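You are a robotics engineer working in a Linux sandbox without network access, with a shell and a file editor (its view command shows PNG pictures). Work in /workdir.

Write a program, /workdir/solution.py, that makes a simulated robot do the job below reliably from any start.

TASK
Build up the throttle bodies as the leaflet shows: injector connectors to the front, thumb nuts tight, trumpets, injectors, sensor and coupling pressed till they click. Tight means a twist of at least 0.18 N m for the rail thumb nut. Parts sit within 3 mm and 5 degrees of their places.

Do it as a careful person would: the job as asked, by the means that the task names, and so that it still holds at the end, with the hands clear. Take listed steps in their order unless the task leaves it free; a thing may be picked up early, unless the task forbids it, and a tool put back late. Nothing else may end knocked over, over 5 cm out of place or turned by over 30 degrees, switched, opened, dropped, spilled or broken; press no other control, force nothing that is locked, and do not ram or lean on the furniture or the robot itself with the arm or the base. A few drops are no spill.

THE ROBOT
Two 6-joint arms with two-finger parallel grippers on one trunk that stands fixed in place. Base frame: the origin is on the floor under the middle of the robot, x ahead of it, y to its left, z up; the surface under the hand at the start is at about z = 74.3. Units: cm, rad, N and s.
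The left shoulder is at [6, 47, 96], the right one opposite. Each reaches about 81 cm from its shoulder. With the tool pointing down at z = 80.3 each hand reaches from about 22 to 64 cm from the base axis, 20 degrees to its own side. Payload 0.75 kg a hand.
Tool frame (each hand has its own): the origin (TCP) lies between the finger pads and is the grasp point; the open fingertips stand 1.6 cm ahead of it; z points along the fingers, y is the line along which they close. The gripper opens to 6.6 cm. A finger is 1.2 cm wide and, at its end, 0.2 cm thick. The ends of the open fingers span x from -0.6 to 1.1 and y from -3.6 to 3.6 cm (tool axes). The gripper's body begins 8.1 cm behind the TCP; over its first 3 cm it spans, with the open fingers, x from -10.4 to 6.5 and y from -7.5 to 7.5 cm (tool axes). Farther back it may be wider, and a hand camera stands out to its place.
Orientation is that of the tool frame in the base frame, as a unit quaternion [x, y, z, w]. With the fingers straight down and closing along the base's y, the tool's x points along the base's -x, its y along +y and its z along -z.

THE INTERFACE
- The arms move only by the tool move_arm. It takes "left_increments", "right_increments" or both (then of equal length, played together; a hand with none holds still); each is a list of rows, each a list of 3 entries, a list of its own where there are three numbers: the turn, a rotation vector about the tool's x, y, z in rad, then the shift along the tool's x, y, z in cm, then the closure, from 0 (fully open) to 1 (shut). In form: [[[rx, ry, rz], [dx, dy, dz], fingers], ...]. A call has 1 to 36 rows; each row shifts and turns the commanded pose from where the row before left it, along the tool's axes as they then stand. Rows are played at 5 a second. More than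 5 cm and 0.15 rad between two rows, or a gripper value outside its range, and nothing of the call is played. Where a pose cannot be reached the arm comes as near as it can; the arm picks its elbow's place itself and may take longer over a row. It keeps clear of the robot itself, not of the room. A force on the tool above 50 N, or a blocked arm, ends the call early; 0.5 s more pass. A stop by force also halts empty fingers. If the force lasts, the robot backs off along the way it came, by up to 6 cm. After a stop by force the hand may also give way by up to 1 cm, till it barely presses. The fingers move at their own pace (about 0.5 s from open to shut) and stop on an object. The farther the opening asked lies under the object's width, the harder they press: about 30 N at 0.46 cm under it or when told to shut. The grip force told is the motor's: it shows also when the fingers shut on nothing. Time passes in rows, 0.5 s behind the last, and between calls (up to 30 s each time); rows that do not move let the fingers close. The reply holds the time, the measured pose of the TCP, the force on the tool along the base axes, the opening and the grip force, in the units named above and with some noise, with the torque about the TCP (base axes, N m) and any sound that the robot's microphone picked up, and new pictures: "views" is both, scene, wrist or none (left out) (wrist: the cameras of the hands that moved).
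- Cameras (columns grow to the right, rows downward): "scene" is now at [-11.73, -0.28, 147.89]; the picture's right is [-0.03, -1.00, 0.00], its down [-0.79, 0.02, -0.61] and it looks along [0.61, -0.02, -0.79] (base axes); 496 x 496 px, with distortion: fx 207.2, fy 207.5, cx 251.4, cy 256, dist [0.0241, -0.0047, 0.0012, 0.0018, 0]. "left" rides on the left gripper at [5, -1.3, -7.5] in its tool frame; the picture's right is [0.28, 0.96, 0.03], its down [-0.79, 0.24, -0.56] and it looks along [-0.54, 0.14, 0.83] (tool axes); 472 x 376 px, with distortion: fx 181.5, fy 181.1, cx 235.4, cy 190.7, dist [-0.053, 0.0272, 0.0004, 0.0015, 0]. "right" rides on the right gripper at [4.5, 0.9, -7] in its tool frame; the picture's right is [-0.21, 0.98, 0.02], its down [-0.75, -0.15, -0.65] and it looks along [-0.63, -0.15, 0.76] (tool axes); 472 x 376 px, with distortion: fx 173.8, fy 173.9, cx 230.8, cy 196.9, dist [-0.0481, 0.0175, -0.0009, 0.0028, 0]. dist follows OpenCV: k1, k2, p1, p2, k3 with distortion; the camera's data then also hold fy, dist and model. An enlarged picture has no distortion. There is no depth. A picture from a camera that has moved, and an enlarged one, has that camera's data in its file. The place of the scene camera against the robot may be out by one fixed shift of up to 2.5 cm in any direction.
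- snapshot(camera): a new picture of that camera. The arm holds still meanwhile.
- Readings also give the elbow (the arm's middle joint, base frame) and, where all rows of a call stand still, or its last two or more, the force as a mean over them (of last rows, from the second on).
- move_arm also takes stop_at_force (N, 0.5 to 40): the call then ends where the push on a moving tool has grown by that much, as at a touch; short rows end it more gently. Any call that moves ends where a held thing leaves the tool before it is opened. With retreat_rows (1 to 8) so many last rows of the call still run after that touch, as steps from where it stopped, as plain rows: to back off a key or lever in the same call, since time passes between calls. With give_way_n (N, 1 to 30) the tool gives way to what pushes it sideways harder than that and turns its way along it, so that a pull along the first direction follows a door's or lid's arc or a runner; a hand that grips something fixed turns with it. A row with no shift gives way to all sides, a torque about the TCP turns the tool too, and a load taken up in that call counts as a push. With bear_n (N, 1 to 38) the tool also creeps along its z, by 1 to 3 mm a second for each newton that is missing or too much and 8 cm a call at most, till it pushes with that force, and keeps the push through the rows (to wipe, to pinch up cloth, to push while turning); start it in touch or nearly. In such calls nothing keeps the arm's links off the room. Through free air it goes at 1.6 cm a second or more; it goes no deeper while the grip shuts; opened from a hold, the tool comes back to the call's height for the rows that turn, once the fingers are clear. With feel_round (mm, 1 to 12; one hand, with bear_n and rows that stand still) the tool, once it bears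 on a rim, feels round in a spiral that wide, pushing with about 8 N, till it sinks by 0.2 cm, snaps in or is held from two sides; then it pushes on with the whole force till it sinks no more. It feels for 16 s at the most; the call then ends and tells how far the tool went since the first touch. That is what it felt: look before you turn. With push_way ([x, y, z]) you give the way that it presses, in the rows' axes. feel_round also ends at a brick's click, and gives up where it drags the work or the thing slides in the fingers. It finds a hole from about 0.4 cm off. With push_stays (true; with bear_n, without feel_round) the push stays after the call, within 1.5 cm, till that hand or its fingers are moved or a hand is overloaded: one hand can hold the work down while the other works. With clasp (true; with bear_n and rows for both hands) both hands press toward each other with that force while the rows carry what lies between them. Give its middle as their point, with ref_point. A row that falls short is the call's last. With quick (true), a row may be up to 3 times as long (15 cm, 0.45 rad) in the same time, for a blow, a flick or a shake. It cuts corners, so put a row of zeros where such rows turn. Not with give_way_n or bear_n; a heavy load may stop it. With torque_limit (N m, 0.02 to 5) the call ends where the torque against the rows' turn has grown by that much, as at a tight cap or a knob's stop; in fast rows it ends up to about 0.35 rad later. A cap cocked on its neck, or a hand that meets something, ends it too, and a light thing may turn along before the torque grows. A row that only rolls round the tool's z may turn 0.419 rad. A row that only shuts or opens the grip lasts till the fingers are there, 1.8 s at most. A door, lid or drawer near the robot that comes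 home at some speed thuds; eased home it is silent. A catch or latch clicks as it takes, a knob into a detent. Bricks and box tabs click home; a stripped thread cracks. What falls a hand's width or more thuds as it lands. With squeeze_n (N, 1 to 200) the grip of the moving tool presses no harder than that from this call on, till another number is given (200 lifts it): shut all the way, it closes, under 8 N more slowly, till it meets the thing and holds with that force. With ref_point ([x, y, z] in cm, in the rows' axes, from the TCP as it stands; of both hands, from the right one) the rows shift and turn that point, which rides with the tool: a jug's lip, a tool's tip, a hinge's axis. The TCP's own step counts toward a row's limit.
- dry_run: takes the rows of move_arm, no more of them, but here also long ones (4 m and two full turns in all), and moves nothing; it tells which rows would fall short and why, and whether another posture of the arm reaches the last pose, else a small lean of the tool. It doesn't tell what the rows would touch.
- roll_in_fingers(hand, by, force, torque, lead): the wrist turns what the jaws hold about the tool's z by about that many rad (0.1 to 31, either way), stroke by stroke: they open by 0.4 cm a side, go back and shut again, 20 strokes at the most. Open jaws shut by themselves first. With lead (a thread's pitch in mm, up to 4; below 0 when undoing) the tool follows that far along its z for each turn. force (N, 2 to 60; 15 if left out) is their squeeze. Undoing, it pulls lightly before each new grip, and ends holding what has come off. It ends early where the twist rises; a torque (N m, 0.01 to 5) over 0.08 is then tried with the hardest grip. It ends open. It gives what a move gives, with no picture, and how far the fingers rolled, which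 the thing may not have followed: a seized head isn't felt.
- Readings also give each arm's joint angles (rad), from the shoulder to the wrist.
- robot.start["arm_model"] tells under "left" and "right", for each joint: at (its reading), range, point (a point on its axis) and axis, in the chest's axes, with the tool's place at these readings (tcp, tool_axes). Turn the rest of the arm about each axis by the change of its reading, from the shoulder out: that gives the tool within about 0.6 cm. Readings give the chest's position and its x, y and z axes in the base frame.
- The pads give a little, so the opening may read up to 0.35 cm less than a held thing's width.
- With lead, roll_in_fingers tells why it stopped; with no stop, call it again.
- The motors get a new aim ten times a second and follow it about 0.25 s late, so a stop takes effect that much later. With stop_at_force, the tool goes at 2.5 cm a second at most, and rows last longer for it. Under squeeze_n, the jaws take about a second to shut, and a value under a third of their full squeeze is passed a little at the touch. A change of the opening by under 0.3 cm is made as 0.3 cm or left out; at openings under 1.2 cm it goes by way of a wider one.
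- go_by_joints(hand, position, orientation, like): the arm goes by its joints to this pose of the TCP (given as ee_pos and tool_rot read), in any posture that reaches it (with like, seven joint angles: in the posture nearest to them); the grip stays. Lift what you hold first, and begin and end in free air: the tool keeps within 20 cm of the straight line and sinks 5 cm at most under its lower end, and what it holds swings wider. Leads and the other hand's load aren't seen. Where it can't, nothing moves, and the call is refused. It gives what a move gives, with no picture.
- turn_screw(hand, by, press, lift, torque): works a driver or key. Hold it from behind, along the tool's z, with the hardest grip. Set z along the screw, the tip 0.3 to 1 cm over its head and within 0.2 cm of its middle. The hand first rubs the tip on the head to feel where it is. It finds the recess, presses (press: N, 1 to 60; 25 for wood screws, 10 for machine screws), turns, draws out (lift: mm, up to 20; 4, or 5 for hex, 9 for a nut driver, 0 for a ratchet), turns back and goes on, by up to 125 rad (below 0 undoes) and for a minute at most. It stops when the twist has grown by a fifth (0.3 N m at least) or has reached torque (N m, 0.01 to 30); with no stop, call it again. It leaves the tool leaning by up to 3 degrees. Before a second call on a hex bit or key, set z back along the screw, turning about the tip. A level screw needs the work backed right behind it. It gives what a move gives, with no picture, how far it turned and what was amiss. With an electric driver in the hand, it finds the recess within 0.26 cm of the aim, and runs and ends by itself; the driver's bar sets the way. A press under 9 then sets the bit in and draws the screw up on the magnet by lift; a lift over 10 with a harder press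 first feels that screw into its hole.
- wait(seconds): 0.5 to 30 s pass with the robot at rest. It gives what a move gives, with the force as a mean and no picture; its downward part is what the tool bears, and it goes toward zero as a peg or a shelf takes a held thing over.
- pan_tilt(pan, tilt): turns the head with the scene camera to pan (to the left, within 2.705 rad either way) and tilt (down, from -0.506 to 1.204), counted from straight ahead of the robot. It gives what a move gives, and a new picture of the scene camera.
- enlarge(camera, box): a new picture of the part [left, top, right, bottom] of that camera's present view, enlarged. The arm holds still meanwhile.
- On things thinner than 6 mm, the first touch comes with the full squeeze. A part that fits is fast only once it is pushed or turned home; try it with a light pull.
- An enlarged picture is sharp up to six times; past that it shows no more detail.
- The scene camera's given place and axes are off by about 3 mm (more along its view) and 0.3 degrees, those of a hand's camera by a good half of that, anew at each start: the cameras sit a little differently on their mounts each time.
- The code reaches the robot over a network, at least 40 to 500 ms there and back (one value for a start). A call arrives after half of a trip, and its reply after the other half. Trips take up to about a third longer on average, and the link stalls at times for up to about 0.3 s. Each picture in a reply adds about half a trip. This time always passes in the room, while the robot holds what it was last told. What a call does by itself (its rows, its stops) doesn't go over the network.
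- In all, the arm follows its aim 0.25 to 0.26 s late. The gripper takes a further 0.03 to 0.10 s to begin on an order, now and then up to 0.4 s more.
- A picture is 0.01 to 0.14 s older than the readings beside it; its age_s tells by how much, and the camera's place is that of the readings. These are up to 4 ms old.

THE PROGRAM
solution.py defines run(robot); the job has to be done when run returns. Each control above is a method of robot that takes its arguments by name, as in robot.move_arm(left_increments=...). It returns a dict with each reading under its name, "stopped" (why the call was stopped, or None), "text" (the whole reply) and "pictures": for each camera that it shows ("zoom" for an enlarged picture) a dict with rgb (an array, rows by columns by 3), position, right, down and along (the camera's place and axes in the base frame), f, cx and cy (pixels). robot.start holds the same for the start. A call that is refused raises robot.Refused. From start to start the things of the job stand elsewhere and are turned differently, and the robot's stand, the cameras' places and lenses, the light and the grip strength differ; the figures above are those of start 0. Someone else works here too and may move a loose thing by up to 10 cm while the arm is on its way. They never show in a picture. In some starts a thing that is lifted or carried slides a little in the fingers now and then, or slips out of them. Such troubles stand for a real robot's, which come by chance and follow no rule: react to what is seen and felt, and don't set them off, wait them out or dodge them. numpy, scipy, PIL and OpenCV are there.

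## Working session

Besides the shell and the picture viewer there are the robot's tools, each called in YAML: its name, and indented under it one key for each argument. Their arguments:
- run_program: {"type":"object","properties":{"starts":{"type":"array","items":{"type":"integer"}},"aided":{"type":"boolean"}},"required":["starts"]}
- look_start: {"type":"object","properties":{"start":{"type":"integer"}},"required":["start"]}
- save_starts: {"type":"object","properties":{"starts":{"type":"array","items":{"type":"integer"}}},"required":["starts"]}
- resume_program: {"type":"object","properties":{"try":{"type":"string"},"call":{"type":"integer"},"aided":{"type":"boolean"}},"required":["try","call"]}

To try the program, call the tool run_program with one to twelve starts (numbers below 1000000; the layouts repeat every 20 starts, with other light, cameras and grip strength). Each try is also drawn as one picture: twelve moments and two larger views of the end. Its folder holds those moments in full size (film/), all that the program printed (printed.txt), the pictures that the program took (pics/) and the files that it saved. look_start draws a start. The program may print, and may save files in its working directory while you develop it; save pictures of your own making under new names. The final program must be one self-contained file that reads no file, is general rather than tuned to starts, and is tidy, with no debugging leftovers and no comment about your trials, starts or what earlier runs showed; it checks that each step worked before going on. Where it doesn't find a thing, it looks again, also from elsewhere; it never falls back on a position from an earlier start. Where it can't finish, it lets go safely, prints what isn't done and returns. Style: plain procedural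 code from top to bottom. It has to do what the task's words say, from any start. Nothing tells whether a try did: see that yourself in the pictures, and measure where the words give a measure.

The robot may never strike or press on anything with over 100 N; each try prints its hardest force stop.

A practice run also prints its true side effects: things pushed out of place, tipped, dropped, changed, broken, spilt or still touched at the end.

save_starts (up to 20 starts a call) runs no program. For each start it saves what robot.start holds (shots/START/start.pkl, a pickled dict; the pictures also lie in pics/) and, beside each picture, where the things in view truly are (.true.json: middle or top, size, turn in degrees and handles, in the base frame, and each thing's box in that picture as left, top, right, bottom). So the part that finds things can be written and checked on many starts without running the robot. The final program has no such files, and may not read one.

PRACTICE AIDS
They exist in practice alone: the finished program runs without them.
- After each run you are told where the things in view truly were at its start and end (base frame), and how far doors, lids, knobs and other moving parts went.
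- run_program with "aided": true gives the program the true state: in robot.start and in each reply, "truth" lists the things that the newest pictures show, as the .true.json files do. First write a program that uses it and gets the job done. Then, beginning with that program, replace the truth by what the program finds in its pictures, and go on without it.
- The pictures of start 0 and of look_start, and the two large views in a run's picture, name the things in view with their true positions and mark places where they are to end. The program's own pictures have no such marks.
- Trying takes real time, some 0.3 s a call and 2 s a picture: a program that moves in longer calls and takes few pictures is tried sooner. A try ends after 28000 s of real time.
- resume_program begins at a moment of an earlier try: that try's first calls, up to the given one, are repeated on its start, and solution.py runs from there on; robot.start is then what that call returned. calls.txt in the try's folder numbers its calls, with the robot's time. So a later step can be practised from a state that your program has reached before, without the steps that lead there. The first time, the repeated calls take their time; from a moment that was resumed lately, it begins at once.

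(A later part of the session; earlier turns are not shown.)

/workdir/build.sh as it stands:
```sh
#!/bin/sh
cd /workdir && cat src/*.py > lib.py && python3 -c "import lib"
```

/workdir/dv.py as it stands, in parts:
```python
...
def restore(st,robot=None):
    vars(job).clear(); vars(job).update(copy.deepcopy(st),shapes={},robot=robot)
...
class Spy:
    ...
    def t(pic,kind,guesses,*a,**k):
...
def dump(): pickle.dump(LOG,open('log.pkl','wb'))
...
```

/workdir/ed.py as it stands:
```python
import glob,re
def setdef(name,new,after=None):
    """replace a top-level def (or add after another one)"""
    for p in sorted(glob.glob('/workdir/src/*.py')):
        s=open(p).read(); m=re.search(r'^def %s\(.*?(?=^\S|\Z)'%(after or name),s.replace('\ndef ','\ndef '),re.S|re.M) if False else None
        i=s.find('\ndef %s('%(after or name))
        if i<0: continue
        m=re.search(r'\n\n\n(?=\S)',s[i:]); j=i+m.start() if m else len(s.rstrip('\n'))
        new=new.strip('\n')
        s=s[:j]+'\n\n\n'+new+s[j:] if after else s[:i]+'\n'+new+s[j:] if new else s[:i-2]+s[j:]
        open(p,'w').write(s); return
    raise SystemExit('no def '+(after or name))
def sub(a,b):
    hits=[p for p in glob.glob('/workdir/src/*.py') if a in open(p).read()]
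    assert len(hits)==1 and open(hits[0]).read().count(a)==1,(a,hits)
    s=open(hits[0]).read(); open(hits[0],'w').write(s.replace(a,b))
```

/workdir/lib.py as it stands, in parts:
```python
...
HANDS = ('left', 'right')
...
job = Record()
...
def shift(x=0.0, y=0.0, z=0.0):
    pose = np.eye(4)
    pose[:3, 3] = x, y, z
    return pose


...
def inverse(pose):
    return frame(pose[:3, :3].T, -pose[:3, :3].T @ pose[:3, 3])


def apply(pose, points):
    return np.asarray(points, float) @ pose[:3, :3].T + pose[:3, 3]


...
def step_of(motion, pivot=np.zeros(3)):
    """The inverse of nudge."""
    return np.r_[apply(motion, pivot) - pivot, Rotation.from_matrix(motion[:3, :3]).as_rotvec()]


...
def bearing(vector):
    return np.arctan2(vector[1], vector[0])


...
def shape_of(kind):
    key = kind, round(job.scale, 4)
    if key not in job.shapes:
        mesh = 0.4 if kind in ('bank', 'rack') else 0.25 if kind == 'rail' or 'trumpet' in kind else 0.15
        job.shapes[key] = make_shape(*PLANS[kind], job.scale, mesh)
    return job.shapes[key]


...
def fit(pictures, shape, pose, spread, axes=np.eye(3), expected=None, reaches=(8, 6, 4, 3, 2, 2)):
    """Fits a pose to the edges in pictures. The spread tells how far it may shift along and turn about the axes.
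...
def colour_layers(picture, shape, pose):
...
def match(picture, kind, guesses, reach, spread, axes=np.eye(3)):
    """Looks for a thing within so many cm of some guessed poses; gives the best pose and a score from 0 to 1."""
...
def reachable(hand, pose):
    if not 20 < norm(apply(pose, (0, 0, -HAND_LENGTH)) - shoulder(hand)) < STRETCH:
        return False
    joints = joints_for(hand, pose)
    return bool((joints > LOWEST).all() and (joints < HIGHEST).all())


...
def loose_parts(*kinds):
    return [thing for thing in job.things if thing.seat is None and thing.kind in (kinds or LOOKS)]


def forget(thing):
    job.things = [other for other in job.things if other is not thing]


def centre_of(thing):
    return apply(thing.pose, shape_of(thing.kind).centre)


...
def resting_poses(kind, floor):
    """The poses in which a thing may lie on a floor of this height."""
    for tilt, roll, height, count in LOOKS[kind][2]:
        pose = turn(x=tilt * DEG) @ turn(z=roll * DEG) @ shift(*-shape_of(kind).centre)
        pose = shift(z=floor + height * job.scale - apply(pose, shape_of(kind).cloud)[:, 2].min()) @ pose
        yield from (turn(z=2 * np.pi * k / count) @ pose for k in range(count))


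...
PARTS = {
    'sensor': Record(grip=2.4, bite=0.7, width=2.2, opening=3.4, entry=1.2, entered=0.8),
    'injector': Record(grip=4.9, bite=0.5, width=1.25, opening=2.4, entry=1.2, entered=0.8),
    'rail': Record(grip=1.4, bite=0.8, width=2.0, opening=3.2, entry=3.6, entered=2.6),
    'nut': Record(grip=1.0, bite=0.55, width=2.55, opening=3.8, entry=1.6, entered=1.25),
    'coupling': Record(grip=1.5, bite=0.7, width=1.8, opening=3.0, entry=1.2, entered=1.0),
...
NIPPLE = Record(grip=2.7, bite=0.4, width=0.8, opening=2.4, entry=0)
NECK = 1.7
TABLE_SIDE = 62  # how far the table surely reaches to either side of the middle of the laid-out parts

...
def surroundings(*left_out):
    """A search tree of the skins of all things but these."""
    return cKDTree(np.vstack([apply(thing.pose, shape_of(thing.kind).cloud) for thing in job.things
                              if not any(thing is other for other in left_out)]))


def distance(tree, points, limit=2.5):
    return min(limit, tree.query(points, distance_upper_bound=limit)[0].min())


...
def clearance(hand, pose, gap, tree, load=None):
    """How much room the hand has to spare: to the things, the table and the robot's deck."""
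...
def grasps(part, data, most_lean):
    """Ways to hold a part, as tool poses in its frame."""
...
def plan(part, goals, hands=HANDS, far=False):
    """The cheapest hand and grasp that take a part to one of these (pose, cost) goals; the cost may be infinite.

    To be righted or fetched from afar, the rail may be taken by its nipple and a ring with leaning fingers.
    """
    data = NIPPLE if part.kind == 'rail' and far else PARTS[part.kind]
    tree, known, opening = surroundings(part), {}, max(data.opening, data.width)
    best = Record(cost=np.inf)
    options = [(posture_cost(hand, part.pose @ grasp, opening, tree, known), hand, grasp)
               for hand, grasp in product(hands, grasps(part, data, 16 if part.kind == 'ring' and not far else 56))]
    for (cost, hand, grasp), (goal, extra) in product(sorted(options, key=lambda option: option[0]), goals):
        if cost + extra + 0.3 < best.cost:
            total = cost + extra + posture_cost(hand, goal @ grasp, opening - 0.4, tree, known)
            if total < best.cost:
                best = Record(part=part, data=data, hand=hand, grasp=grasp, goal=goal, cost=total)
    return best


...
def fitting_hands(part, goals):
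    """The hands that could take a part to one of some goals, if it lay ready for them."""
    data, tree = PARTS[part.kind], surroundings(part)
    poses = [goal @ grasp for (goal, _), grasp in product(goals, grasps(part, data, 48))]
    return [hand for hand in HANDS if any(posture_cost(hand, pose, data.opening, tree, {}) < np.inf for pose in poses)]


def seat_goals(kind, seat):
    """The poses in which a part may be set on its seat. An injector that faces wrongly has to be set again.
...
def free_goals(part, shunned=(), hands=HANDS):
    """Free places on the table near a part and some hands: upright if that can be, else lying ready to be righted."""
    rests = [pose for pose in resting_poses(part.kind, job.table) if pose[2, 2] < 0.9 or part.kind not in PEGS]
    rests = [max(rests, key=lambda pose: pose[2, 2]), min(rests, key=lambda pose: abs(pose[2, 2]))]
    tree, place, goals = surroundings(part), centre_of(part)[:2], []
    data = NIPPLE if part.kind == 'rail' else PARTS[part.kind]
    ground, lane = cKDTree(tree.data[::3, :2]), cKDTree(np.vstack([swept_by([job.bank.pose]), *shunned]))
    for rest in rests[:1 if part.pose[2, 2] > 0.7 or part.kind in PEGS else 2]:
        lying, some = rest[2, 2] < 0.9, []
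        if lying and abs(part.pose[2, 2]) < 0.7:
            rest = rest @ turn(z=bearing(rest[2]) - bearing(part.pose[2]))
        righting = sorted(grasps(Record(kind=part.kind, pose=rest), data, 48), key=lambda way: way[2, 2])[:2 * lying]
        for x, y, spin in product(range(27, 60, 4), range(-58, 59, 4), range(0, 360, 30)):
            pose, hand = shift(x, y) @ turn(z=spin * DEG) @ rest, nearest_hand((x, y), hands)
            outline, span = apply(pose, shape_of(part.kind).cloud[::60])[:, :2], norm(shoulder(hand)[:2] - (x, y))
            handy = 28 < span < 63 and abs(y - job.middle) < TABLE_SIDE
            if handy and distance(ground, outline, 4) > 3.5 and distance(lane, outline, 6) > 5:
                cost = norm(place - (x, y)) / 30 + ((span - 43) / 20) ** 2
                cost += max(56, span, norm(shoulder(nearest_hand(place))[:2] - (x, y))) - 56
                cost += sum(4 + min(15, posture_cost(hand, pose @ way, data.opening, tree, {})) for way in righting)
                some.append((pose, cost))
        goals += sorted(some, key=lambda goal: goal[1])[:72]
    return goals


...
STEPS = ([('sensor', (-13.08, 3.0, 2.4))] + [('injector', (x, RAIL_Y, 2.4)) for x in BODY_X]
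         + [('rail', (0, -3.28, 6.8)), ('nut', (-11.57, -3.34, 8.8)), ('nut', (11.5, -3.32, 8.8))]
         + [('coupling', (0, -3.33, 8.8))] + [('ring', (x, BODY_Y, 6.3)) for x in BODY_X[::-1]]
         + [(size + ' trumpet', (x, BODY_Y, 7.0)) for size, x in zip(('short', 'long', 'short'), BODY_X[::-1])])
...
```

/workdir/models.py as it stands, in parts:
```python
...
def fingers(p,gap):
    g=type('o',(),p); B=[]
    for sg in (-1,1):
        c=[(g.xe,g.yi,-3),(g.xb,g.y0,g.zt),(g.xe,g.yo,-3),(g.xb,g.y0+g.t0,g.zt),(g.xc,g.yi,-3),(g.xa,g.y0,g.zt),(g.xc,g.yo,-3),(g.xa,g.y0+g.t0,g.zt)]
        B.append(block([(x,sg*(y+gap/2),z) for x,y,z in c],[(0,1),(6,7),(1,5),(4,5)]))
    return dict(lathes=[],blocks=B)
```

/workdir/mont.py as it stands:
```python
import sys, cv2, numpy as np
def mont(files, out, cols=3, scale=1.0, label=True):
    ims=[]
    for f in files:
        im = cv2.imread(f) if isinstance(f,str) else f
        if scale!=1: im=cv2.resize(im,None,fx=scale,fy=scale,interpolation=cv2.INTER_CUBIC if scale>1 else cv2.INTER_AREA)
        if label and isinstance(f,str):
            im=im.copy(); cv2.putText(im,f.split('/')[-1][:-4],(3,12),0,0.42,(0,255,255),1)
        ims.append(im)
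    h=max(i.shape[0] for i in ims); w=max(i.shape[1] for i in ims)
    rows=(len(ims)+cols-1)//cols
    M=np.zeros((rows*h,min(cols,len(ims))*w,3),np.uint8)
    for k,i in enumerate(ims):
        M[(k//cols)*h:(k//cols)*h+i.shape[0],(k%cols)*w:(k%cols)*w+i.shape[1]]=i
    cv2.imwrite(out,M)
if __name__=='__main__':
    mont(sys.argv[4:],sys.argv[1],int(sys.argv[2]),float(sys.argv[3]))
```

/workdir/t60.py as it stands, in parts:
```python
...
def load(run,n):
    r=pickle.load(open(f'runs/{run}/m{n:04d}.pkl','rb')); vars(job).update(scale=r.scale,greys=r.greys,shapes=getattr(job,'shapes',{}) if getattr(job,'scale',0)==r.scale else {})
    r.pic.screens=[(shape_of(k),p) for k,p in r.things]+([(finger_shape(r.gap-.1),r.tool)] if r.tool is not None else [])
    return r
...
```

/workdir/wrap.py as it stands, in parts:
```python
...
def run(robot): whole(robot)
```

```bash
cd /workdir && rm -f tmp/a.png; cd runs/054_start280 && python3 ../../mont.py ../../tmp/a.png 2 1.3 v0643.jpg v0653.jpg v0660.jpg v0661.jpg; cd ../..; cat src/f_survey.py
```

```text
# ---------------------------------------------------------------- finding things

# Per kind: how many there are, the colour that gives it away, and how it may lie: (tilt, roll, height, turns to try).
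LOOKS = {
    'bank': (1, 'k', [(0, 0, -3, 60), (0, 0, 0, 60), (0, 0, 3, 60)]),
    'rail': (1, 'r', [(0, 0, 0, 45), (90, 0, 0, 60)]),
    'long trumpet': (1, 'a', [(0, 0, 0, 1), (180, 0, 0, 1), (85, 0, 0, 30)]),
    'short trumpet': (2, 'b', [(0, 0, 0, 1), (180, 0, 0, 1), (83, 0, 0, 30)]),
    'ring': (3, 'o', [(0, 0, 0, 1)]),
    'injector': (3, 'g', [(0, 0, 0.6, 24), (90, 90, 0, 30), (90, -90, 0, 30)]),
    'sensor': (1, 'y', [(0, 0, 0.6, 1), (90, 0, 0, 30)]),
    'coupling': (1, 'y', [(0, 0, 0, 1), (90, 0, 0, 30)]),
    'nut': (2, 'k', [(0, 0, 0, 1), (180, 0, 0, 1), (90, 0, 0, 20)]),
}
PEGS = ('sensor', 'injector')


def things_of(kind):
    return [thing for thing in job.things if thing.kind == kind]


def loose_parts(*kinds):
    return [thing for thing in job.things if thing.seat is None and thing.kind in (kinds or LOOKS)]


def forget(thing):
    job.things = [other for other in job.things if other is not thing]


def centre_of(thing):
    return apply(thing.pose, shape_of(thing.kind).centre)


def footprint(thing):
    return apply(thing.pose, shape_of(thing.kind).cloud[::10])[:, :2]


def screen(picture, *left_out):
    """Tells a picture what may stand in the way: the other things and the hands."""
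    picture.screens = [(shape_of(thing.kind), thing.pose) for thing in job.things
                       if not any(thing is other for other in left_out)]
    if picture.camera in HANDS:
        picture.screens.append((finger_shape(finger_gap(picture.camera) - 0.1), tool_pose(picture.camera)))
    else:
        picture.screens += [(shape(finger_gap(hand)), tool_pose(hand))
                            for hand in HANDS for shape in (finger_shape, hand_shape)]
    return picture


def close_up(camera, thing, margin=0.6):
    return screen(zoom(camera, centre_of(thing), shape_of(thing.kind).radius + margin), thing)


def move_bank(pose):
    for thing in job.things:
        if thing.seat is not None:
            thing.pose = pose @ thing.seat


def level(pose):
    return shift(*pose[:2, 3], job.table) @ turn(z=bearing(pose[:, 0]))


def bank_in(view):
    """The bank's pose and score in a picture of the head camera."""
    return match(screen(view, job.bank), 'bank', [level(job.bank.pose)], 2, [2, 2, 0.05, 0.002, 0.002, 0.1])


def see_bank(hand):
    """Fits the bank afresh, as this hand's camera has it. If that shows little of it, the head's has to agree."""
    pose, score = match(close_up(hand, job.bank), 'bank', [level(job.bank.pose)], 1.2, [1, 1, 0.5, 0.02, 0.02, 0.05])
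    if score < SURE - 0.1:
        seen, score = bank_in(close_up('scene', job.bank))
        if score < SURE - 0.1 or norm((seen - pose)[:2, 3]) > 1.2:
            raise Trouble('the bank is not where it was')
    move_bank(pose)


def resting_poses(kind, floor):
    """The poses in which a thing may lie on a floor of this height."""
    for tilt, roll, height, count in LOOKS[kind][2]:
        pose = turn(x=tilt * DEG) @ turn(z=roll * DEG) @ shift(*-shape_of(kind).centre)
        pose = shift(z=floor + height * job.scale - apply(pose, shape_of(kind).cloud)[:, 2].min()) @ pose
        yield from (turn(z=2 * np.pi * k / count) @ pose for k in range(count))


def patches(picture, kind):
    """The places on the table that show a thing's colour where no known thing accounts for it."""
    shape, colour, eye = shape_of(kind), LOOKS[kind][1], picture.pose[:3, 3]
    mask = (colour_maps(picture)[colour] > 0.5).astype(np.uint8)
    for body, pose in picture.screens:
        points = apply(pose, body.skin[~np.isin(body.colours, list('ksS')) | (colour == 'k')])
        for pixel, far in zip(np.clip(project(picture, points), -99, 999), norm(points - eye, axis=1)):
            cv2.circle(mask, (int(pixel[0]), int(pixel[1])), int((0.3 + body.mesh / 2) * picture.f / far + 1), 0, -1)
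    _, _, stats, middles = cv2.connectedComponentsWithStats(cv2.morphologyEx(mask, cv2.MORPH_CLOSE, np.ones((3, 3))))
    places = at_height(picture, middles[1:], job.table + 1)
    shares = stats[1:, 4] * (norm(places - eye, axis=1) / picture.f / shape.mesh) ** 2 / np.sum(shape.colours == colour)
    keep = (shares > 0.04) & (shares < 0.9) & (abs(places[:, :2] - (46, 0)) < (33, 72)).all(1)
    return places[keep][np.argsort(-shares[keep])][:10]


def identify(camera, kind, place):
    """Tries a kind's resting poses on a close-up of a place; gives the best one and its score."""
    shape = shape_of(kind)
    picture = screen(zoom(camera, place, shape.radius + 2), *things_of('bank') * (kind == 'bank'))
    on_plate = kind != 'bank' and (abs(apply(inverse(job.bank.pose), place)[:2]) < (14, 5)).all()
    guesses = []
    for pose in resting_poses(kind, job.table + 0.8 * on_plate):
        middle = apply(pose, shape.skin[shape.colours == LOOKS[kind][1]].mean(0))
        guesses.append(shift(*at_height(picture, project(picture, place), middle[2]) - middle) @ pose)
    depth = 3 if kind == 'bank' else 0.1
    pose, score = match(picture, kind, guesses, min(6, 0.8 * shape.radius), [3, 3, depth, 0.004, 0.004, 0.3])
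    return pose, score * plainness(picture, shape, pose)


def find_bank(views, *finds):
    """Finds the bank by its black plate, wherever it stands, unless one of the given finds is better."""
    for view in views:
        view.screens = []
    finds += tuple(identify('scene', 'bank', place) for view in views for place in patches(view, 'bank'))
    pose, score = max(finds, key=lambda find: find[1], default=(None, 0))
    if score < SURE - 0.1:
        raise Trouble('the bank is not to be seen')
    return pose


def is_known(part, eye):
    """Whether a find is just a known thing again, or one of its kind further along the line of sight."""
    place = centre_of(part)
    return any(norm(np.cross(centre_of(thing) - eye, unit(place - eye)) if thing.kind == part.kind
                    else centre_of(thing) - place) < 1.5 for thing in job.things)


def find_parts(views, kind):
    """Adds the missing parts of a kind that these views show."""
    finds, tried = [], []
    while len(things_of(kind)) < LOOKS[kind][0]:
        for view in views:
            for place in patches(screen(view), kind):
                if all(norm(place - other) > 1 for other in tried):
                    tried.append(place)
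                    pose, score = identify(view.camera, kind, place)
                    doubt = 0.08 * (place[0] > 72) + 0.04 * (pose[2, 2] < 0.9)
                    finds.append((score - doubt, Record(kind=kind, pose=pose, seat=None)))
        finds = [(score, part) for score, part in finds if score > SURE and not is_known(part, views[0].pose[:3, 3])]
        if not finds:
            return
        job.things.append(max(finds, key=lambda find: find[0])[1])


def find_rack():
    """The rack is under the injectors that stand in it."""
    feet = [part.pose[:3, 3] for part in things_of('injector') if part.pose[2, 2] > 0.9 and part.seat is None]
    if len(feet) > 1 and not things_of('rack'):
        rack = Record(kind='rack', pose=level(shift(*np.mean(feet, 0)) @ turn(z=bearing(feet[1] - feet[0]))), seat=None)
        rack.pose, _ = match(close_up('scene', rack, 3), 'rack', [rack.pose], 4, [3, 3, 0.1, 0.004, 0.004, 0.05])
        job.things.append(rack)


def find_missing(views):
    for kind in list(LOOKS)[1:]:
        find_parts(views, kind)
        find_rack()
    return [kind for kind in LOOKS if len(things_of(kind)) < LOOKS[kind][0]]


def table_views():
    return [zoom('scene', (48, y, job.table), 28) for y in (0, 40, -40)]


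def still_there(views, thing):
    """Checks a loose thing in the view that has it nearest the middle; one that is hidden there is trusted."""
    view = screen(min(views, key=lambda view: abs(project(view, centre_of(thing))[0] - view.rgb.shape[1] / 2)), thing)
    shape = shape_of(thing.kind)
    if in_view(view, shape, thing.pose, shape.skin[::5]).mean() < 0.15 or centre_of(thing)[0] < 23:
        return True
    return match(view, thing.kind, [thing.pose], 0.6, [0.5, 0.5, 0.1, 0.004, 0.004, 0.05])[1] > SURE


def survey(wanted=()):
    """Brings the list of things up to date. Where a wanted kind is short, the hands' cameras search the table too."""
    for hand in HANDS:
        park(hand)
    views = table_views()
    pose, score = bank_in(views[0])
    if score < SURE + 0.08:
        pose = find_bank(views, (pose, score))
        pose = shift(*at_height(views[0], project(views[0], pose[:3, 3]), job.table) - pose[:3, 3]) @ pose
    move_bank(level(pose))
    job.shaken = False
    for part in loose_parts():
        if not any(part is arm.load for arm in job.arms.values()) and not still_there(views, part):
            forget(part)
    missing = find_missing(views)
    for (x, y), hand in product(((46, 8), (26, 18), (60, 30), (40, 56)), HANDS):
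        if set(missing) & set(wanted):
            target = np.array([x, np.sign(SHOULDERS[hand][1]) * y, job.table])
            line = (target - SHOULDERS[hand])[:2]
            if job.arms[hand].load is None:
                job.arms[hand].closure = 0.0
            travel(hand, viewpoint(hand, target, bearing(line), min(norm(line), 50), 22, 0))
            missing = find_missing([zoom(hand, target, 40)])
            park(hand)
```

View /workdir/tmp/a.png

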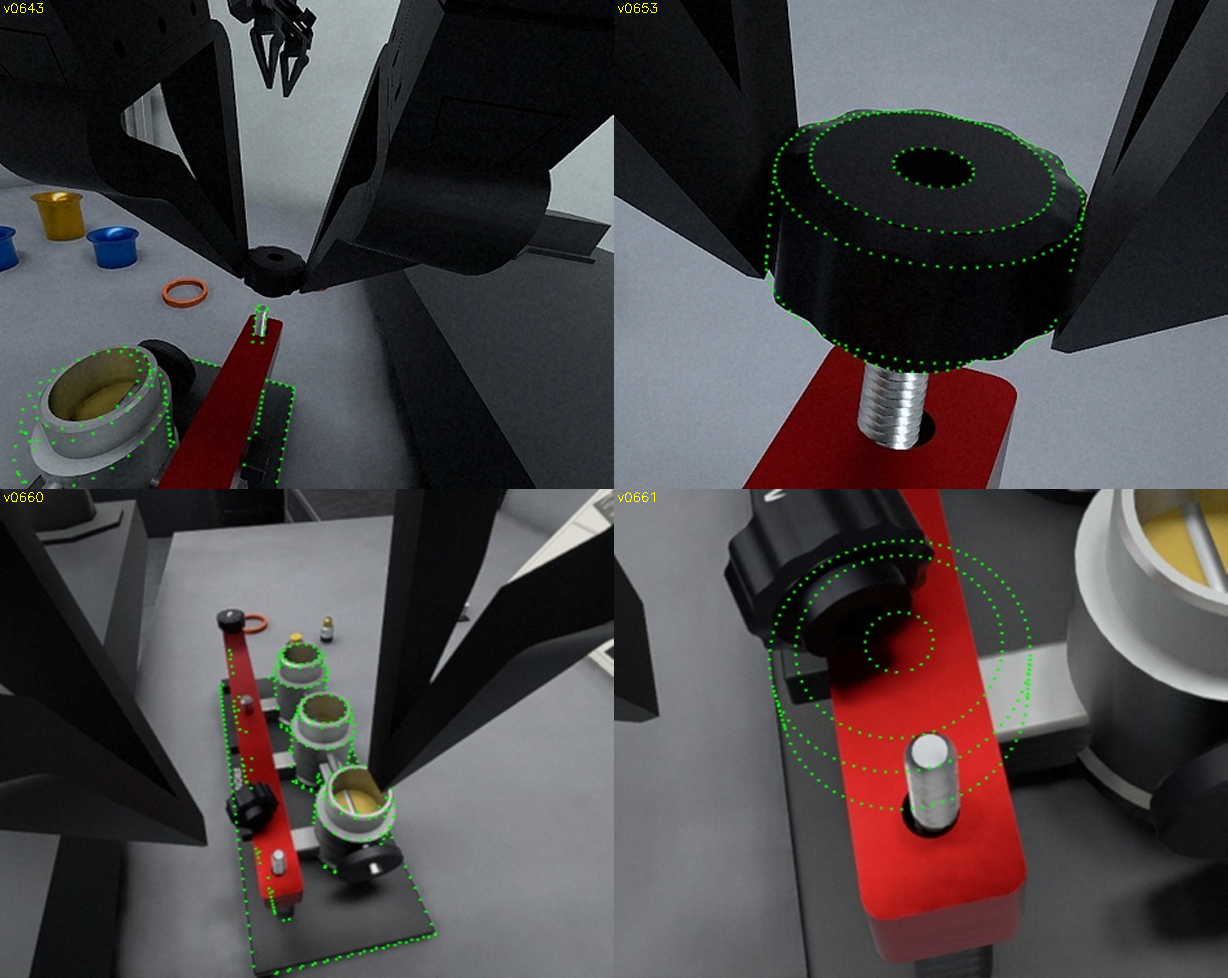

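```bash
cd /workdir && cat src/c_vision.py | sed -n '/^def zoom/,$p' | grep -v '^$' | head -230; cat t60.py | head -30
```

```text
def zoom(camera, point=None, radius=None, window=None):
    """An enlarged picture of the ball round a point, or of a window of the camera's view."""
    lens = job.lenses[camera]
    if window is None:
        given = given_pose(lens) if camera == 'scene' else read_pose(camera) @ job.arms[camera].mount
        ray = apply(inverse(camera_pose(camera, given, job.errors[camera])), point)
        depth, size = max(ray[2], 1.0), np.array(lens['rgb'].shape[1::-1])
        half = size / 2 * np.clip(2 * lens['f'] * radius * norm(ray) / depth ** 2 / size[1], 1 / 6, 1)
        flat = ray[:2] / depth
        middle = (lens['cx'], lens['cy']) + lens['f'] * flat * (1 + lens.get('dist', [0])[0] * min(flat @ flat, 1))
        middle = np.clip(middle, half, size - half)
        window = np.r_[middle - half, middle + half]
    shot = job.robot.enlarge(camera=camera, box=[float(v) for v in window])['pictures']['zoom']
    given = given_pose(shot)
    return Record(camera=camera, rgb=shot['rgb'], f=shot['f'], middle=np.array([shot['cx'], shot['cy']]), given=given,
                  pose=camera_pose(camera, given, job.errors[camera]), maps={}, screens=[])
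def project(picture, points):
    rays = apply(inverse(picture.pose), points)
    return picture.middle + picture.f * rays[..., :2] / np.maximum(rays[..., 2:], 1e-3)
def sight(picture, pixels):
    """The world directions of pixels."""
    flat = (np.asarray(pixels) - picture.middle) / picture.f
    return unit(flat @ picture.pose[:3, :2].T + picture.pose[:3, 2])
def at_height(picture, pixels, height):
    rays, eye = sight(picture, pixels), picture.pose[:3, 3]
    return eye + rays * (height - eye[2]) / np.minimum(rays[..., 2:], -1e-3)
def gradients(picture):
    if 'gradients' not in picture.maps:
        image = np.log(cv2.GaussianBlur(picture.rgb.astype(np.float32), (0, 0), 1.0) + 30)
        picture.maps['gradients'] = [cv2.Sobel(image, cv2.CV_32F, k, 1 - k, scale=1 / 8) for k in (1, 0)]
    return picture.maps['gradients']
def edge_maps(picture):
    """For eight directions, how well each pixel suits an edge with that normal."""
    if 'edges' not in picture.maps:
        gx, gy = gradients(picture)
        xx, xy, yy = (gx * gx).sum(2), (gx * gy).sum(2), (gy * gy).sum(2)
        across = [np.sqrt(abs(c * c * xx + 2 * c * s * xy + s * s * yy))
                  for c, s in ((float(np.cos(a)), float(np.sin(a))) for a in np.arange(8) * np.pi / 8)]
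        maps = []
        for k in range(8):
            strength = np.maximum(across[k] - 1.5 * across[k - 4] - 0.01, 0)
            strength = cv2.GaussianBlur(strength / (strength + 0.05), (0, 0), 2.0)
            maps.append(strength - 0.7 * cv2.blur(strength, (25, 25)))
        picture.maps['edges'] = maps
    return picture.maps['edges']
def colour_maps(picture):
    """How surely each pixel has each of the telling colours."""
    if 'colours' not in picture.maps:
        image = cv2.GaussianBlur((picture.rgb / job.greys[picture.camera]).astype(np.float32), (0, 0), 0.8)
        hue, saturation, value = cv2.split(cv2.cvtColor(image, cv2.COLOR_RGB2HSV))
        vivid = np.clip((saturation * value / (value + 0.15) - 0.12) / 0.15, 0, 1)
        maps = {colour: vivid * np.clip(3 - 2 * abs((hue - middle + 180) % 360 - 180) / width, 0, 1)
                for colour, (middle, width) in HUES.items()}
        dark = np.clip((0.6 - value) / 0.15, 0, 1)
        picture.maps['colours'] = dict(maps, k=dark * (1 - vivid), s=(1 - dark) * (1 - vivid))
    return picture.maps['colours']
def in_view(picture, shape, pose, points):
    """Which points of a shape show: in the picture, and behind neither the shape nor one of the picture's screens."""
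    world, eye = apply(pose, points), picture.pose[:3, 3]
    pixels = project(picture, world)
    shown = ((pixels > 2) & (pixels < np.array(picture.rgb.shape[1::-1]) - 3)).all(1)
    for body, place in [(shape, pose)] + picture.screens:
        near = shown & (norm(np.cross(unit(world - eye), apply(place, body.centre) - eye), axis=1) < body.radius)
        if near.any():
            back = inverse(place)
            shown[near] = ~hidden(body, apply(back, world[near]), apply(back, eye))
    return shown
def plainness(picture, shape, pose):
    """1 for a shape in plain view, less for one of which little shows."""
    return min(1, 0.4 + 2.5 * in_view(picture, shape, pose, shape.skin[::len(shape.skin) // 400 * 2 + 1]).mean())
def edge_samples(picture, shape, pose, spacing=4):
    """World points, pixels and pixel normals of the edges that a shape should show."""
    eye = apply(inverse(pose), picture.pose[:3, 3])
    pixel = norm(eye - shape.centre) / picture.f
    points, tangents = contour(shape, eye, max(1, round(3 * spacing * pixel / shape.mesh)))
    shown = in_view(picture, shape, pose, points)
    world = apply(pose, points[shown])
    pixels = project(picture, world)
    run = project(picture, apply(pose, (points + pixel * tangents)[shown])) - pixels
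    keep = norm(run, axis=1) > 0.25
    return world[keep], pixels[keep], unit(run[keep, ::-1] * (1, -1))
def nearest_edges(picture, pixels, normals, reach):
    """How far along each normal the likeliest edge lies, and its weight."""
    steps = np.arange(-reach, reach + 0.1, 0.5)
    x, y = ((pixels[:, k, None] + steps * normals[:, k, None]).astype(np.float32) for k in (0, 1))
    gx, gy = (cv2.remap(g, x, y, cv2.INTER_CUBIC) for g in gradients(picture))
    nx, ny = normals.T[:, :, None, None]
    across, along = norm(gx * nx + gy * ny, axis=2), norm(gx * ny - gy * nx, axis=2)
    left, mid, right = across[:, :-2], across[:, 1:-1], across[:, 2:]
    weight = ((mid >= left) & (mid > right) & (mid > 0.025) & (along[:, 1:-1] < 0.5 * mid)) * mid / (mid + 0.08)
    offset = steps[1:-1] + 0.25 * np.clip((left - right) / np.minimum(left - 2 * mid + right, -1e-9), -1, 1)
    best = np.arange(len(pixels)), (weight * np.exp(-0.5 * (offset / (0.6 * reach)) ** 2)).argmax(1)
    return offset[best], weight[best]
def fit(pictures, shape, pose, spread, axes=np.eye(3), expected=None, reaches=(8, 6, 4, 3, 2, 2)):
    """Fits a pose to the edges in pictures. The spread tells how far it may shift along and turn about the axes.
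    Gives the pose, the share of its edges that were found, and the information on a nudge about the shape's centre.
    """
    expected = pose if expected is None else expected
    both = np.kron(np.eye(2), axes)
    prior = both @ np.diag(1 / np.square(spread)) @ both.T
    for reach in reaches:
        pivot = apply(pose, shape.centre)
        rows = []
        for picture in pictures:
            world, pixels, normals = edge_samples(picture, shape, pose)
            if len(world):
                slopes = [((project(picture, apply(nudge(step, pivot), world)) - pixels) * normals).sum(1) / 1e-4
                          for step in 1e-4 * np.eye(6)]
                rows.append(np.array([*slopes, *nearest_edges(picture, pixels, normals, reach)]))
        if not rows:
            return pose, 0.0, prior
        rows = np.hstack(rows)
        slopes, offsets, step = rows[:6], rows[6], np.zeros(6)
        pull = prior @ step_of(expected @ inverse(pose), pivot)
        for width in (0.5, 0.5, 0.25, 0.25, 0.25):
            weights = 0.3 * rows[7] / (1 + ((offsets - step @ slopes) / (width * reach)) ** 2) ** 2
            information = (slopes * weights) @ slopes.T + prior
            step = np.linalg.solve(information, slopes @ (weights * offsets) + pull)
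        pose = nudge(step, pivot) @ pose
    return pose, np.mean((rows[7] > 0) & (abs(offsets - step @ slopes) < reaches[-1] / 2)), information
def best_shift(layers, reach, stride):
    """The pixel shift at which points collect most from their maps; a layer is (map, pixels, weight)."""
    reach = int(reach / stride + 1) * stride
    total = np.zeros((2 * reach // stride + 1,) * 2, np.float32)
    for image, pixels, weight in layers:
        if len(pixels):
            padded = cv2.copyMakeBorder(image, reach, reach, reach, reach, cv2.BORDER_CONSTANT)
            total += weight * sum(padded[v:v + 2 * reach + 1:stride, u:u + 2 * reach + 1:stride]
                                  for u, v in pixels.round().astype(int))
    return np.array(np.unravel_index(total.argmax(), total.shape))[::-1] * stride - reach, total.max()
def edge_layers(picture, shape, pose, spacing):
    _, pixels, normals = edge_samples(picture, shape, pose, spacing)
    ways = np.round(bearing(normals.T) / (np.pi / 8)) % 8
    return [(image, pixels[ways == k], 1 / (len(pixels) + 5)) for k, image in enumerate(edge_maps(picture))]
def colour_layers(picture, shape, pose):
    maps = colour_maps(picture)
    picks = np.flatnonzero(np.isin(shape.colours, list(maps)))
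    picks = picks[::len(picks) // 400 * 2 + 1]
    picks = picks[in_view(picture, shape, pose, shape.skin[picks])]
    pixels = [project(picture, apply(pose, shape.skin[picks[shape.colours[picks] == colour]])) for colour in maps]
    total = sum(np.sqrt(len(some)) for some in pixels) + 0.5
    return [(image, some, 1 / total / np.sqrt(len(some))) for image, some in zip(maps.values(), pixels) if len(some)]
def swing(picture, point, pixels):
    """The turn about the camera that moves a point's image by so many pixels."""
    eye = picture.pose[:3, 3]
    axis = np.cross(unit(point - eye), sight(picture, project(picture, point) + pixels))
    return nudge(np.r_[0, 0, 0, axis], eye)
def rubber(picture, place):
    """The patches of the rings' colour round a place, each as points a millimetre apart on its level.
    They have to be redder than what shows at the place itself, which may be the brass of a bore.
    """
    points = place + np.mgrid[-7:7:0.1, -7:7:0.1, 0:1].T[0]
    pixels = project(picture, points).astype(np.float32)
    colours = cv2.remap(picture.rgb, pixels, None, cv2.INTER_LINEAR) / job.greys[picture.camera]
    redness = colours[..., 0] / (colours[..., 1] + 0.02)
    least = 1.25 * min(np.median(redness[norm(points - place, axis=2) < 1.4]), 1.4)
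    orange = cv2.remap(colour_maps(picture)['o'], pixels, None, cv2.INTER_LINEAR)
    mask = ((orange > 0.5) & (redness > least)).astype(np.uint8)
    count, labels = cv2.connectedComponents(cv2.dilate(cv2.erode(mask, np.ones((3, 3))), np.ones((7, 7))))
    return [points[mask * labels == label] for label in range(1, count)]
def match_limp(picture, place, reach):
    """Looks for a ring that is out of round, as a hollow patch of its colour and size; gives its place, or None."""
    for points in sorted(rubber(picture, place + 0.4 * UP), key=lambda points: norm(points.mean(0) - place)):
        middle, sides, _ = cv2.minAreaRect(points[:, :2].astype(np.float32))
        hollow = 400 < len(points) < 68 * np.prod(sides)
        if hollow and 4 < max(sides) < 7.5 and min(sides) > 2 and norm(middle - place[:2]) < reach:
            return np.r_[middle, place[2]]
    return None
def best_fit(picture, shape, guesses, reach, spread, axes):
    """Slides each guessed pose to where it suits best, and fits the first and the likeliest others."""
    starts, results = [], []
    for guess in guesses:
        centre = apply(guess, shape.centre)
        size = picture.f / norm(centre - picture.pose[:3, 3])
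        layers = edge_layers(picture, shape, guess, np.clip(shape.radius * size / 12, 2, 8))
        layers += [(image, pixels, weight / 3) for image, pixels, weight in colour_layers(picture, shape, guess)]
        pixels, score = best_shift(layers, reach * size, 2)
        pose = shift(*(apply(swing(picture, centre, pixels), centre) - centre)) @ guess
        starts.append((score * plainness(picture, shape, pose), guess, pose))
    starts[1:] = sorted(starts[1:], key=lambda start: -start[0] * (1.1 if start[1][2, 2] > 0.9 else 1))
    reaches = np.round(np.geomspace(np.clip(shape.radius * size / 9, 4, 12), 3, 7))
    for _, guess, pose in starts[:5]:
        pose, found, _ = fit([picture], shape, pose, spread, axes, guess, reaches)
        score = np.sqrt(found * sum(weight * image[tuple(pixels.round().astype(int).T[::-1])].sum()
                                    for image, pixels, weight in colour_layers(picture, shape, pose)))
        results.append((pose, score))
    return max(results, key=lambda result: result[1] * (1.1 if result[0][2, 2] > 0.9 else 1))
def match(picture, kind, guesses, reach, spread, axes=np.eye(3)):
    """Looks for a thing within so many cm of some guessed poses; gives the best pose and a score from 0 to 1."""
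    pose, score = best_fit(picture, shape_of(kind), guesses, reach, spread, axes)
    if kind == 'injector' and picture.camera in HANDS:
        spins = [pose @ turn(z=spin * DEG) for spin in sorted(range(-48, 49, 8), key=abs)]
        spun, better = best_fit(picture, shape_of(kind), spins, 0.3, spread, axes)
        if better > score + 0.065 or abs(bearing((inverse(pose) @ spun)[:, 0])) < 12 * DEG:
            pose, score = spun, better
    if kind == 'ring' and score < SURE + 0.13:
        place = match_limp(picture, guesses[0][:3, 3], reach + 1)
        if place is not None:
            pose, score = frame(guesses[0][:3, :3], place), SURE + 0.13
    return pose, score
from dv import *
import sys
def load(run,n):
    r=pickle.load(open(f'runs/{run}/m{n:04d}.pkl','rb')); vars(job).update(scale=r.scale,greys=r.greys,shapes=getattr(job,'shapes',{}) if getattr(job,'scale',0)==r.scale else {})
    r.pic.screens=[(shape_of(k),p) for k,p in r.things]+([(finger_shape(r.gap-.1),r.tool)] if r.tool is not None else [])
    return r
if __name__=='__main__':
    r=load('048_start251',436); ims=[]
    for g in r.guesses[:3]:
        p,q=lib.match(r.pic,'rail',[g],*r.args[0]); print(step_of(p@inverse(g),g[:3,3])*[1,1,1,57,57,57],q)
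        ims.append(draw(r.pic,[(shape_of('rail'),p),(shape_of('rail'),g)],1,7)[::-1,::-1])
    cv2.imwrite('tmp/a.png',np.hstack(ims))
```

```bash
cd /workdir && nproc && cat > t81.py <<'E'
from t60 import *
r=load('054_start280',643); sh=shape_of('bank'); g=r.guesses[0]; tip=apply(r.tool,FINGERTIP)
print(r.pic.f, r.pic.rgb.shape, r.args)
def sc(p,found): return np.sqrt(found*sum(w*im[tuple(px.round().astype(int).T[::-1])].sum() for im,px,w in colour_layers(r.pic,sh,p)))
def show(tag,p,q): print(tag,step_of(p@inverse(g),tip)*[1,1,1,57,57,57],round(q,3))
show('rec',r.pose,r.q)
for reaches in [(12,10,8,6,5,4,3),(20,16,12,10,8,6,5,4,3),(12,12,12,10,8,6,5,4,3,3)]:
    p,f,_=fit([r.pic],sh,g,r.args[0][1],reaches=reaches); show(reaches,p,sc(p,f))
    p,f,_=fit([r.pic],sh,r.pose,r.args[0][1],expected=g,reaches=reaches); show('  from rec',p,sc(p,f))
for d in np.vstack([np.eye(3),-np.eye(3)])*.6:
    p,q=lib.match(r.pic,'bank',[shift(*d)@g],*r.args[0]); show(d,p,q)
E
python3 t81.py
```

```text
2
185.1 (376, 472, 3) ((1.2, [1, 1, 0.5, 0.02, 0.02, 0.05]), {})
rec [ 0.05 -0.65  0.61 -0.25  0.77  0.48] 0.59
(12, 10, 8, 6, 5, 4, 3) [ 0.04 -0.6   0.65 -0.37  0.72  0.6 ] 0.581
  from rec [-0.03 -1.15  0.27  0.54  0.52  0.14] 0.764
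(20, 16, 12, 10, 8, 6, 5, 4, 3) [-0.03 -1.15  0.27  0.54  0.52  0.14] 0.764
  from rec [-0.03 -1.15  0.27  0.54  0.52  0.14] 0.764
(12, 12, 12, 10, 8, 6, 5, 4, 3, 3) [-0.02 -1.15  0.27  0.55  0.54  0.15] 0.761
  from rec [-0.02 -1.15  0.27  0.54  0.54  0.15] 0.761
[0.6 0.  0. ] [ 0.27  0.55  1.08 -0.9   1.45 -0.45] 0.392
[0.  0.6 0. ] [ 0.05  0.91  0.48 -0.49  0.49 -0.19] 0.451
[0.  0.  0.6] [ 0.09 -0.84  0.47  0.09  0.98  0.47] 0.593
[-0.6 -0.  -0. ] [-0.05 -0.47  0.39 -1.3   0.56  3.1 ] 0.464
[-0.  -0.6 -0. ] [-0.03 -1.15  0.27  0.54  0.52  0.14] 0.764
[-0.  -0.  -0.6] [-0.26 -0.11 -0.7   0.05 -0.44  0.43] 0.457
```

```bash
cd /workdir && cat > t82.py <<'E'
from t60 import *
import glob
from multiprocessing import Pool
def one(run):
    out=[]
    ns=[int(l.split()[0]) for l in open(f'runs/{run}/trace.txt') if ' SEE see_bank ' in l]
    for n in ns:
        r=load(run,n)
        if r.kind!='bank' or r.tool is None: continue
        sh=shape_of('bank'); g=r.guesses[0]; tip=apply(r.tool,FINGERTIP)
        def sc(p,found): return np.sqrt(found*sum(w*im[tuple(px.round().astype(int).T[::-1])].sum() for im,px,w in colour_layers(r.pic,sh,p)))
        p,f,_=fit([r.pic],sh,r.pose,r.args[0][1],expected=g,reaches=(20,16,12,10,8,6,5,4,3))
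        out.append((run[9:],n,r.q,sc(p,f),step_of(p@inverse(r.pose),tip)[:3],step_of(p@inverse(g),tip)[:3]))
    return out
if __name__=='__main__':
    runs=sorted(x[5:] for x in glob.glob('runs/054_*'))
    R=sum(Pool(2).map(one,runs),[]); pickle.dump(R,open('tmp/t82.pkl','wb'))
    d=np.array([norm(r[4]) for r in R]); print(len(R),np.percentile(d,[50,75,90,95,99]))
    print(np.percentile([r[2] for r in R],[1,5,25,50]),np.percentile([r[3] for r in R],[1,5,25,50]))
    for r in R:
        if norm(r[4])>0.12: print(r[0],r[1],round(r[2],2),round(r[3],2),r[4],r[5])
E
time python3 t82.py | head -60
```

```text
517 [0.   0.   0.01 0.08 0.42]
[0.43 0.49 0.59 0.63] [0.44 0.48 0.58 0.63]
262 1142 0.5 0.5 [-0.06 -0.19  0.18] [-0.17 -0.17  0.22]
267 1059 0.51 0.46 [-0.02 -0.1   0.22] [-0.43 -0.25  0.27]
267 1111 0.52 0.5 [-0.31 -0.25  0.51] [-0.53 -0.14  0.17]
268 602 0.5 0.57 [0.11 0.06 0.08] [-0.25 -0.4   0.56]
270 623 0.64 0.62 [ 0.1   0.1  -0.26] [ 0.16  0.66 -0.01]
270 840 0.46 0.36 [ 0.05 -0.04  0.12] [-0.56  0.38  0.28]
270 993 0.51 0.49 [ 0.02 -0.01 -0.27] [ 0.03 -0.04 -0.03]
272 672 0.58 0.51 [0.05 0.06 0.18] [-0.47 -0.47  0.16]
276 166 0.43 0.45 [-0.09  0.03 -0.21] [-0.02  0.15 -0.28]
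276 1034 0.35 0.47 [-0.    0.38 -0.21] [-0.49  0.76  0.14]
276 1086 0.49 0.46 [-0.09 -0.19 -0.17] [-0.66  0.65  0.38]
276 1144 0.59 0.69 [-0.09  0.11  0.16] [-0.63  0.53  0.22]
277 958 0.52 0.5 [-0.23  0.07  0.24] [-0.31 -0.06  0.2 ]
277 1058 0.44 0.54 [-0.33  0.09  0.26] [-0.36  0.02  0.25]
280 210 0.62 0.59 [0.11 0.28 0.2 ] [-0.72 -0.58  0.25]
280 219 0.65 0.63 [0.08 0.2  0.15] [0.22 0.24 0.23]
280 231 0.62 0.56 [0.08 0.22 0.16] [0.11 0.2  0.23]
280 243 0.67 0.6 [0.09 0.2  0.15] [0.11 0.22 0.24]
280 643 0.59 0.76 [-0.07 -0.48 -0.34] [-0.03 -1.15  0.27]
285 805 0.47 0.53 [ 0.13 -0.    0.08] [ 0.01 -0.1   0.04]
285 926 0.48 0.48 [-0.27 -0.17  0.59] [-0.38 -0.43  0.27]
286 1072 0.4 0.45 [-0.06 -0.32 -0.77] [-0.17  0.15 -0.15]
286 1156 0.51 0.55 [-0.16  0.15  0.01] [0.24 0.02 0.39]
real	0m27.292s
user	0m46.928s
sys	0m1.224s
```

```bash
cd /workdir && rm -rf old/src_ctx10 && cp -r src old/src_ctx10 && cat > e1.py <<'E'
from ed import *
sub("""    reaches = np.round(np.geomspace(np.clip(shape.radius * size / 9, 4, 12), 3, 7))
    for _, guess, pose in starts[:5]:
        pose, found, _ = fit([picture], shape, pose, spread, axes, guess, reaches)
        score = np.sqrt(found * sum(weight * image[tuple(pixels.round().astype(int).T[::-1])].sum()
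                                    for image, pixels, weight in colour_layers(picture, shape, pose)))
        results.append((pose, score))
""","""    passes = [np.round(np.geomspace(np.clip(shape.radius * size / 9, 4, 12), 3, 7))]
    if shape is shape_of('bank'):
        passes.append((20, 16, 12, 10, 8, 6, 5, 4, 3))
    for _, guess, pose in starts[:5]:
        for reaches in passes:
            pose, found, _ = fit([picture], shape, pose, spread, axes, guess, reaches)
            score = np.sqrt(found * sum(weight * image[tuple(pixels.round().astype(int).T[::-1])].sum()
                                        for image, pixels, weight in colour_layers(picture, shape, pose)))
            results.append((pose, score))
""")
sub("""NECK = 1.7
""","""TUBE = Record(grip=1.6, bite=0.8, width=4.6, opening=6.6, entry=0)
NECK = 1.7
""")
sub("""    To be righted or fetched from afar, the rail may be taken by its nipple and a ring with leaning fingers.
    \"\"\"
    data = NIPPLE if part.kind == 'rail' and far else PARTS[part.kind]
""","""    To be righted or fetched from afar, the rail may be taken by its nipple and a ring with leaning fingers.
    A trumpet that stands on its bell is taken by its tube.
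    \"\"\"
    on_bell = 'trumpet' in part.kind and part.pose[2, 2] < -0.7
    data = NIPPLE if part.kind == 'rail' and far else TUBE if on_bell else PARTS[part.kind]
""")
sub("""        righting = sorted(grasps(Record(kind=part.kind, pose=rest), data, 48), key=lambda way: way[2, 2])[:2 * lying]
""","""        ways = sorted(grasps(Record(kind=part.kind, pose=rest), data, 48), key=lambda way: way[2, 2]) if lying else []
        righting = ways[:2] + ways[-2:] if part.pose[2, 2] < -0.7 else ways[:2]
""")
E
python3 e1.py && ./build.sh && cat > t83.py <<'E'
from dv import *
import sys
L=pickle.load(open('runs/054_start272/log.pkl','rb'))
def trial(mark,k,xy):
    n,st=L['states'][mark]; restore(st)
    kind,place=STEPS[k]; seat=shift(*np.array(place)*job.scale)
    for p in loose_parts(kind)[1:]: forget(p)
    part=loose_parts(kind)[0]
    part.pose=shift(*xy)@min(resting_poses(kind,job.table),key=lambda p:p[2,2])
    if distance(surroundings(part),apply(part.pose,shape_of(kind).cloud))<1: return
    goals=seat_goals(kind,seat); s=f'{kind} {xy}: '; t0=time.time()
    for i in range(6):
        b=plan(part,goals)
        if b.cost<np.inf: s+=f'SEAT {b.hand} {b.cost:.1f}'; break
        hs=fitting_hands(part,goals) or HANDS
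        b=plan(part,free_goals(part,(),hs))
        if b.cost==np.inf: s+='STUCK'; break
        T=part.pose@b.grasp; G=b.goal@b.grasp
        s+=f'{b.hand[0]} lean{np.degrees(np.arccos(-T[2,2])):.0f}@{np.degrees(bearing(T[:,2])):.0f}>{np.degrees(np.arccos(-G[2,2])):.0f}@{np.degrees(bearing(G[:,2])):.0f} to {b.goal[:2,3].round()} up{b.goal[2,2]:.1f} c{b.cost:.0f} | '
        part.pose=b.goal
    print(s,f'{time.time()-t0:.0f}s',flush=True)
for mark,k in (('12',13),('11',12),('5',6)):
    for xy in ((50,-47),(64,-28),(42,-22),(60,0),(40,30)): trial(mark,k,xy)
E
python3 t83.py | cut -c1-260
```

```text
short trumpet (50, -47): r lean56@90>41@-114 to [ 52. -44.] up0.1 c34 | SEAT right 3.7 6s
short trumpet (64, -28): r lean56@75>43@-66 to [ 51. -32.] up0.1 c37 | SEAT right 3.7 6s
short trumpet (42, -22): r lean56@90>41@-84 to [ 43. -24.] up0.1 c34 | SEAT right 3.7 6s
short trumpet (60, 0): STUCK 5s
short trumpet (40, 30): l lean56@90>41@96 to [43. 28.] up0.1 c34 | SEAT left 6.0 8s
long trumpet (64, -28): r lean56@75>41@-35 to [ 49. -32.] up0.1 c32 | SEAT right 3.9 6s
long trumpet (42, -22): r lean56@90>39@126 to [ 49. -24.] up0.1 c29 | SEAT right 3.8 7s
long trumpet (60, 0): STUCK 6s
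long trumpet (40, 30): l lean56@90>39@-114 to [44. 33.] up0.1 c29 | SEAT left 3.9 7s
nut (50, -47): STUCK 7s
nut (42, -22): r lean48@90>42@126 to [ 47. -23.] up0.0 c40 | SEAT right 4.9 8s
nut (60, 0): STUCK 6s
nut (40, 30): l lean48@90>42@-114 to [43. 31.] up0.0 c40 | SEAT left 8.3 7s
```

```bash
cd /workdir && cat > t84.py <<'E'
from dv import *
L=pickle.load(open('runs/054_start272/log.pkl','rb'))
n,st=L['states']['5']; restore(st); kind='nut'; part=loose_parts(kind)[0]
part.pose=shift(50,-47)@min(resting_poses(kind,job.table),key=lambda p:p[2,2])
tree=surroundings(part); data=PARTS[kind]
print([(t.kind,centre_of(t).round()) for t in loose_parts()])
for g in grasps(part,data,56):
    T=part.pose@g
    if -T[2,2]<.7: print(round(np.degrees(np.arccos(-T[2,2]))),round(np.degrees(bearing(T[:,2]))),reachable('right',T),round(clearance('right',T,3.8,tree),2),end='; ')
E
python3 t84.py | cut -c1-1500; grep -n "def pointing" -A8 src/*.py; grep -n "def reachable" -A14 src/*.py;  grep -n "def bearing" -A4 src/*.py
```

```text
[('long trumpet', array([ 56., -46.,  79.])), ('short trumpet', array([ 56., -54.,  78.])), ('short trumpet', array([ 66., -29.,  78.])), ('ring', array([39., 54., 76.])), ('ring', array([ 41., -45.,  76.])), ('ring', array([ 75., -44.,  76.])), ('coupling', array([50., 13., 77.])), ('nut', array([ 50., -47.,  77.]))]
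48 0 False -0.28; 56 0 False -0.88; 48 15 False 0.01; 56 15 False -0.88; 48 30 True 0.57; 56 30 False -0.88; 48 45 True 0.57; 56 45 True -0.88; 48 60 True 0.57; 56 60 True -0.88; 48 75 True 0.03; 56 75 True -0.88; 48 90 True -0.52; 56 90 True -0.88; 48 105 True -0.68; 56 105 True -0.88; 48 120 True -0.71; 56 120 True -0.88; 48 135 True -0.75; 56 135 False -0.88; 48 150 False -0.71; 56 150 False -0.88; 48 165 False -0.74; 56 165 False -0.88; 48 -180 False -0.74; 56 -180 False -0.88; 48 -165 False -0.74; 56 -165 False -0.88; 48 -150 False -0.74; 56 -150 False -0.88; 48 -135 True -0.7; 56 -135 False -0.88; 48 -120 True -0.73; 56 -120 True -0.88; 48 -105 True -0.76; 56 -105 True -0.88; 48 -90 True -0.72; 56 -90 True -0.88; 48 -75 True -0.61; 56 -75 True -0.88; 48 -60 True 0.4; 56 -60 True -0.88; 48 -45 True 0.02; 56 -45 True -0.88; 48 -30 True -0.25; 56 -30 True -0.88; 48 -15 False -0.24; 56 -15 False -0.88; 
src/d_arms.py:258:def pointing(way, lean=0.0, roll=0.0):
src/d_arms.py-259-    """The tool's axes with the fingers leaning from straight down toward a bearing."""
src/d_arms.py-260-    return turn(z=way) @ turn(y=np.pi - lean) @ turn(z=roll)
src/d_arms.py-261-
src/d_arms.py-262-
src/d_arms.py-263-def rest_pose(hand):
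src/d_arms.py-264-    way = np.sign(SHOULDERS[hand][1]) * 20 * DEG
src/d_arms.py-265-    return shift(*SHOULDERS[hand]) @ turn(z=way) @ shift(x=33, z=6) @ pointing(0)
src/d_arms.py-266-
src/d_arms.py:65:def reachable(hand, pose):
src/d_arms.py-66-    if not 20 < norm(apply(pose, (0, 0, -HAND_LENGTH)) - shoulder(hand)) < STRETCH:
src/d_arms.py-67-        return False
src/d_arms.py-68-    joints = joints_for(hand, pose)
src/d_arms.py-69-    return bool((joints > LOWEST).all() and (joints < HIGHEST).all())
src/d_arms.py-70-
src/d_arms.py-71-
src/d_arms.py-72-def read_pose(hand):
src/d_arms.py-73-    return frame(Rotation.from_quat(job.reply[hand + '_tool_rot']).as_matrix(), job.reply[hand + '_ee_pos'])
src/d_arms.py-74-
src/d_arms.py-75-
src/d_arms.py-76-def read_joints(hand):
src/d_arms.py-77-    """The joint angles that best suit the readings of the tool's pose and of the elbow's place."""
src/d_arms.py-78-    pose = read_pose(hand)
src/d_arms.py-79-    joints = inverse_kinematics(hand, pose)
src/a_geometry.py:67:def bearing(vector):
src/a_geometry.py-68-    return np.arctan2(vector[1], vector[0])
src/a_geometry.py-69-
src/a_geometry.py-70-
src/a_geometry.py-71-def wrapped(angle):
```

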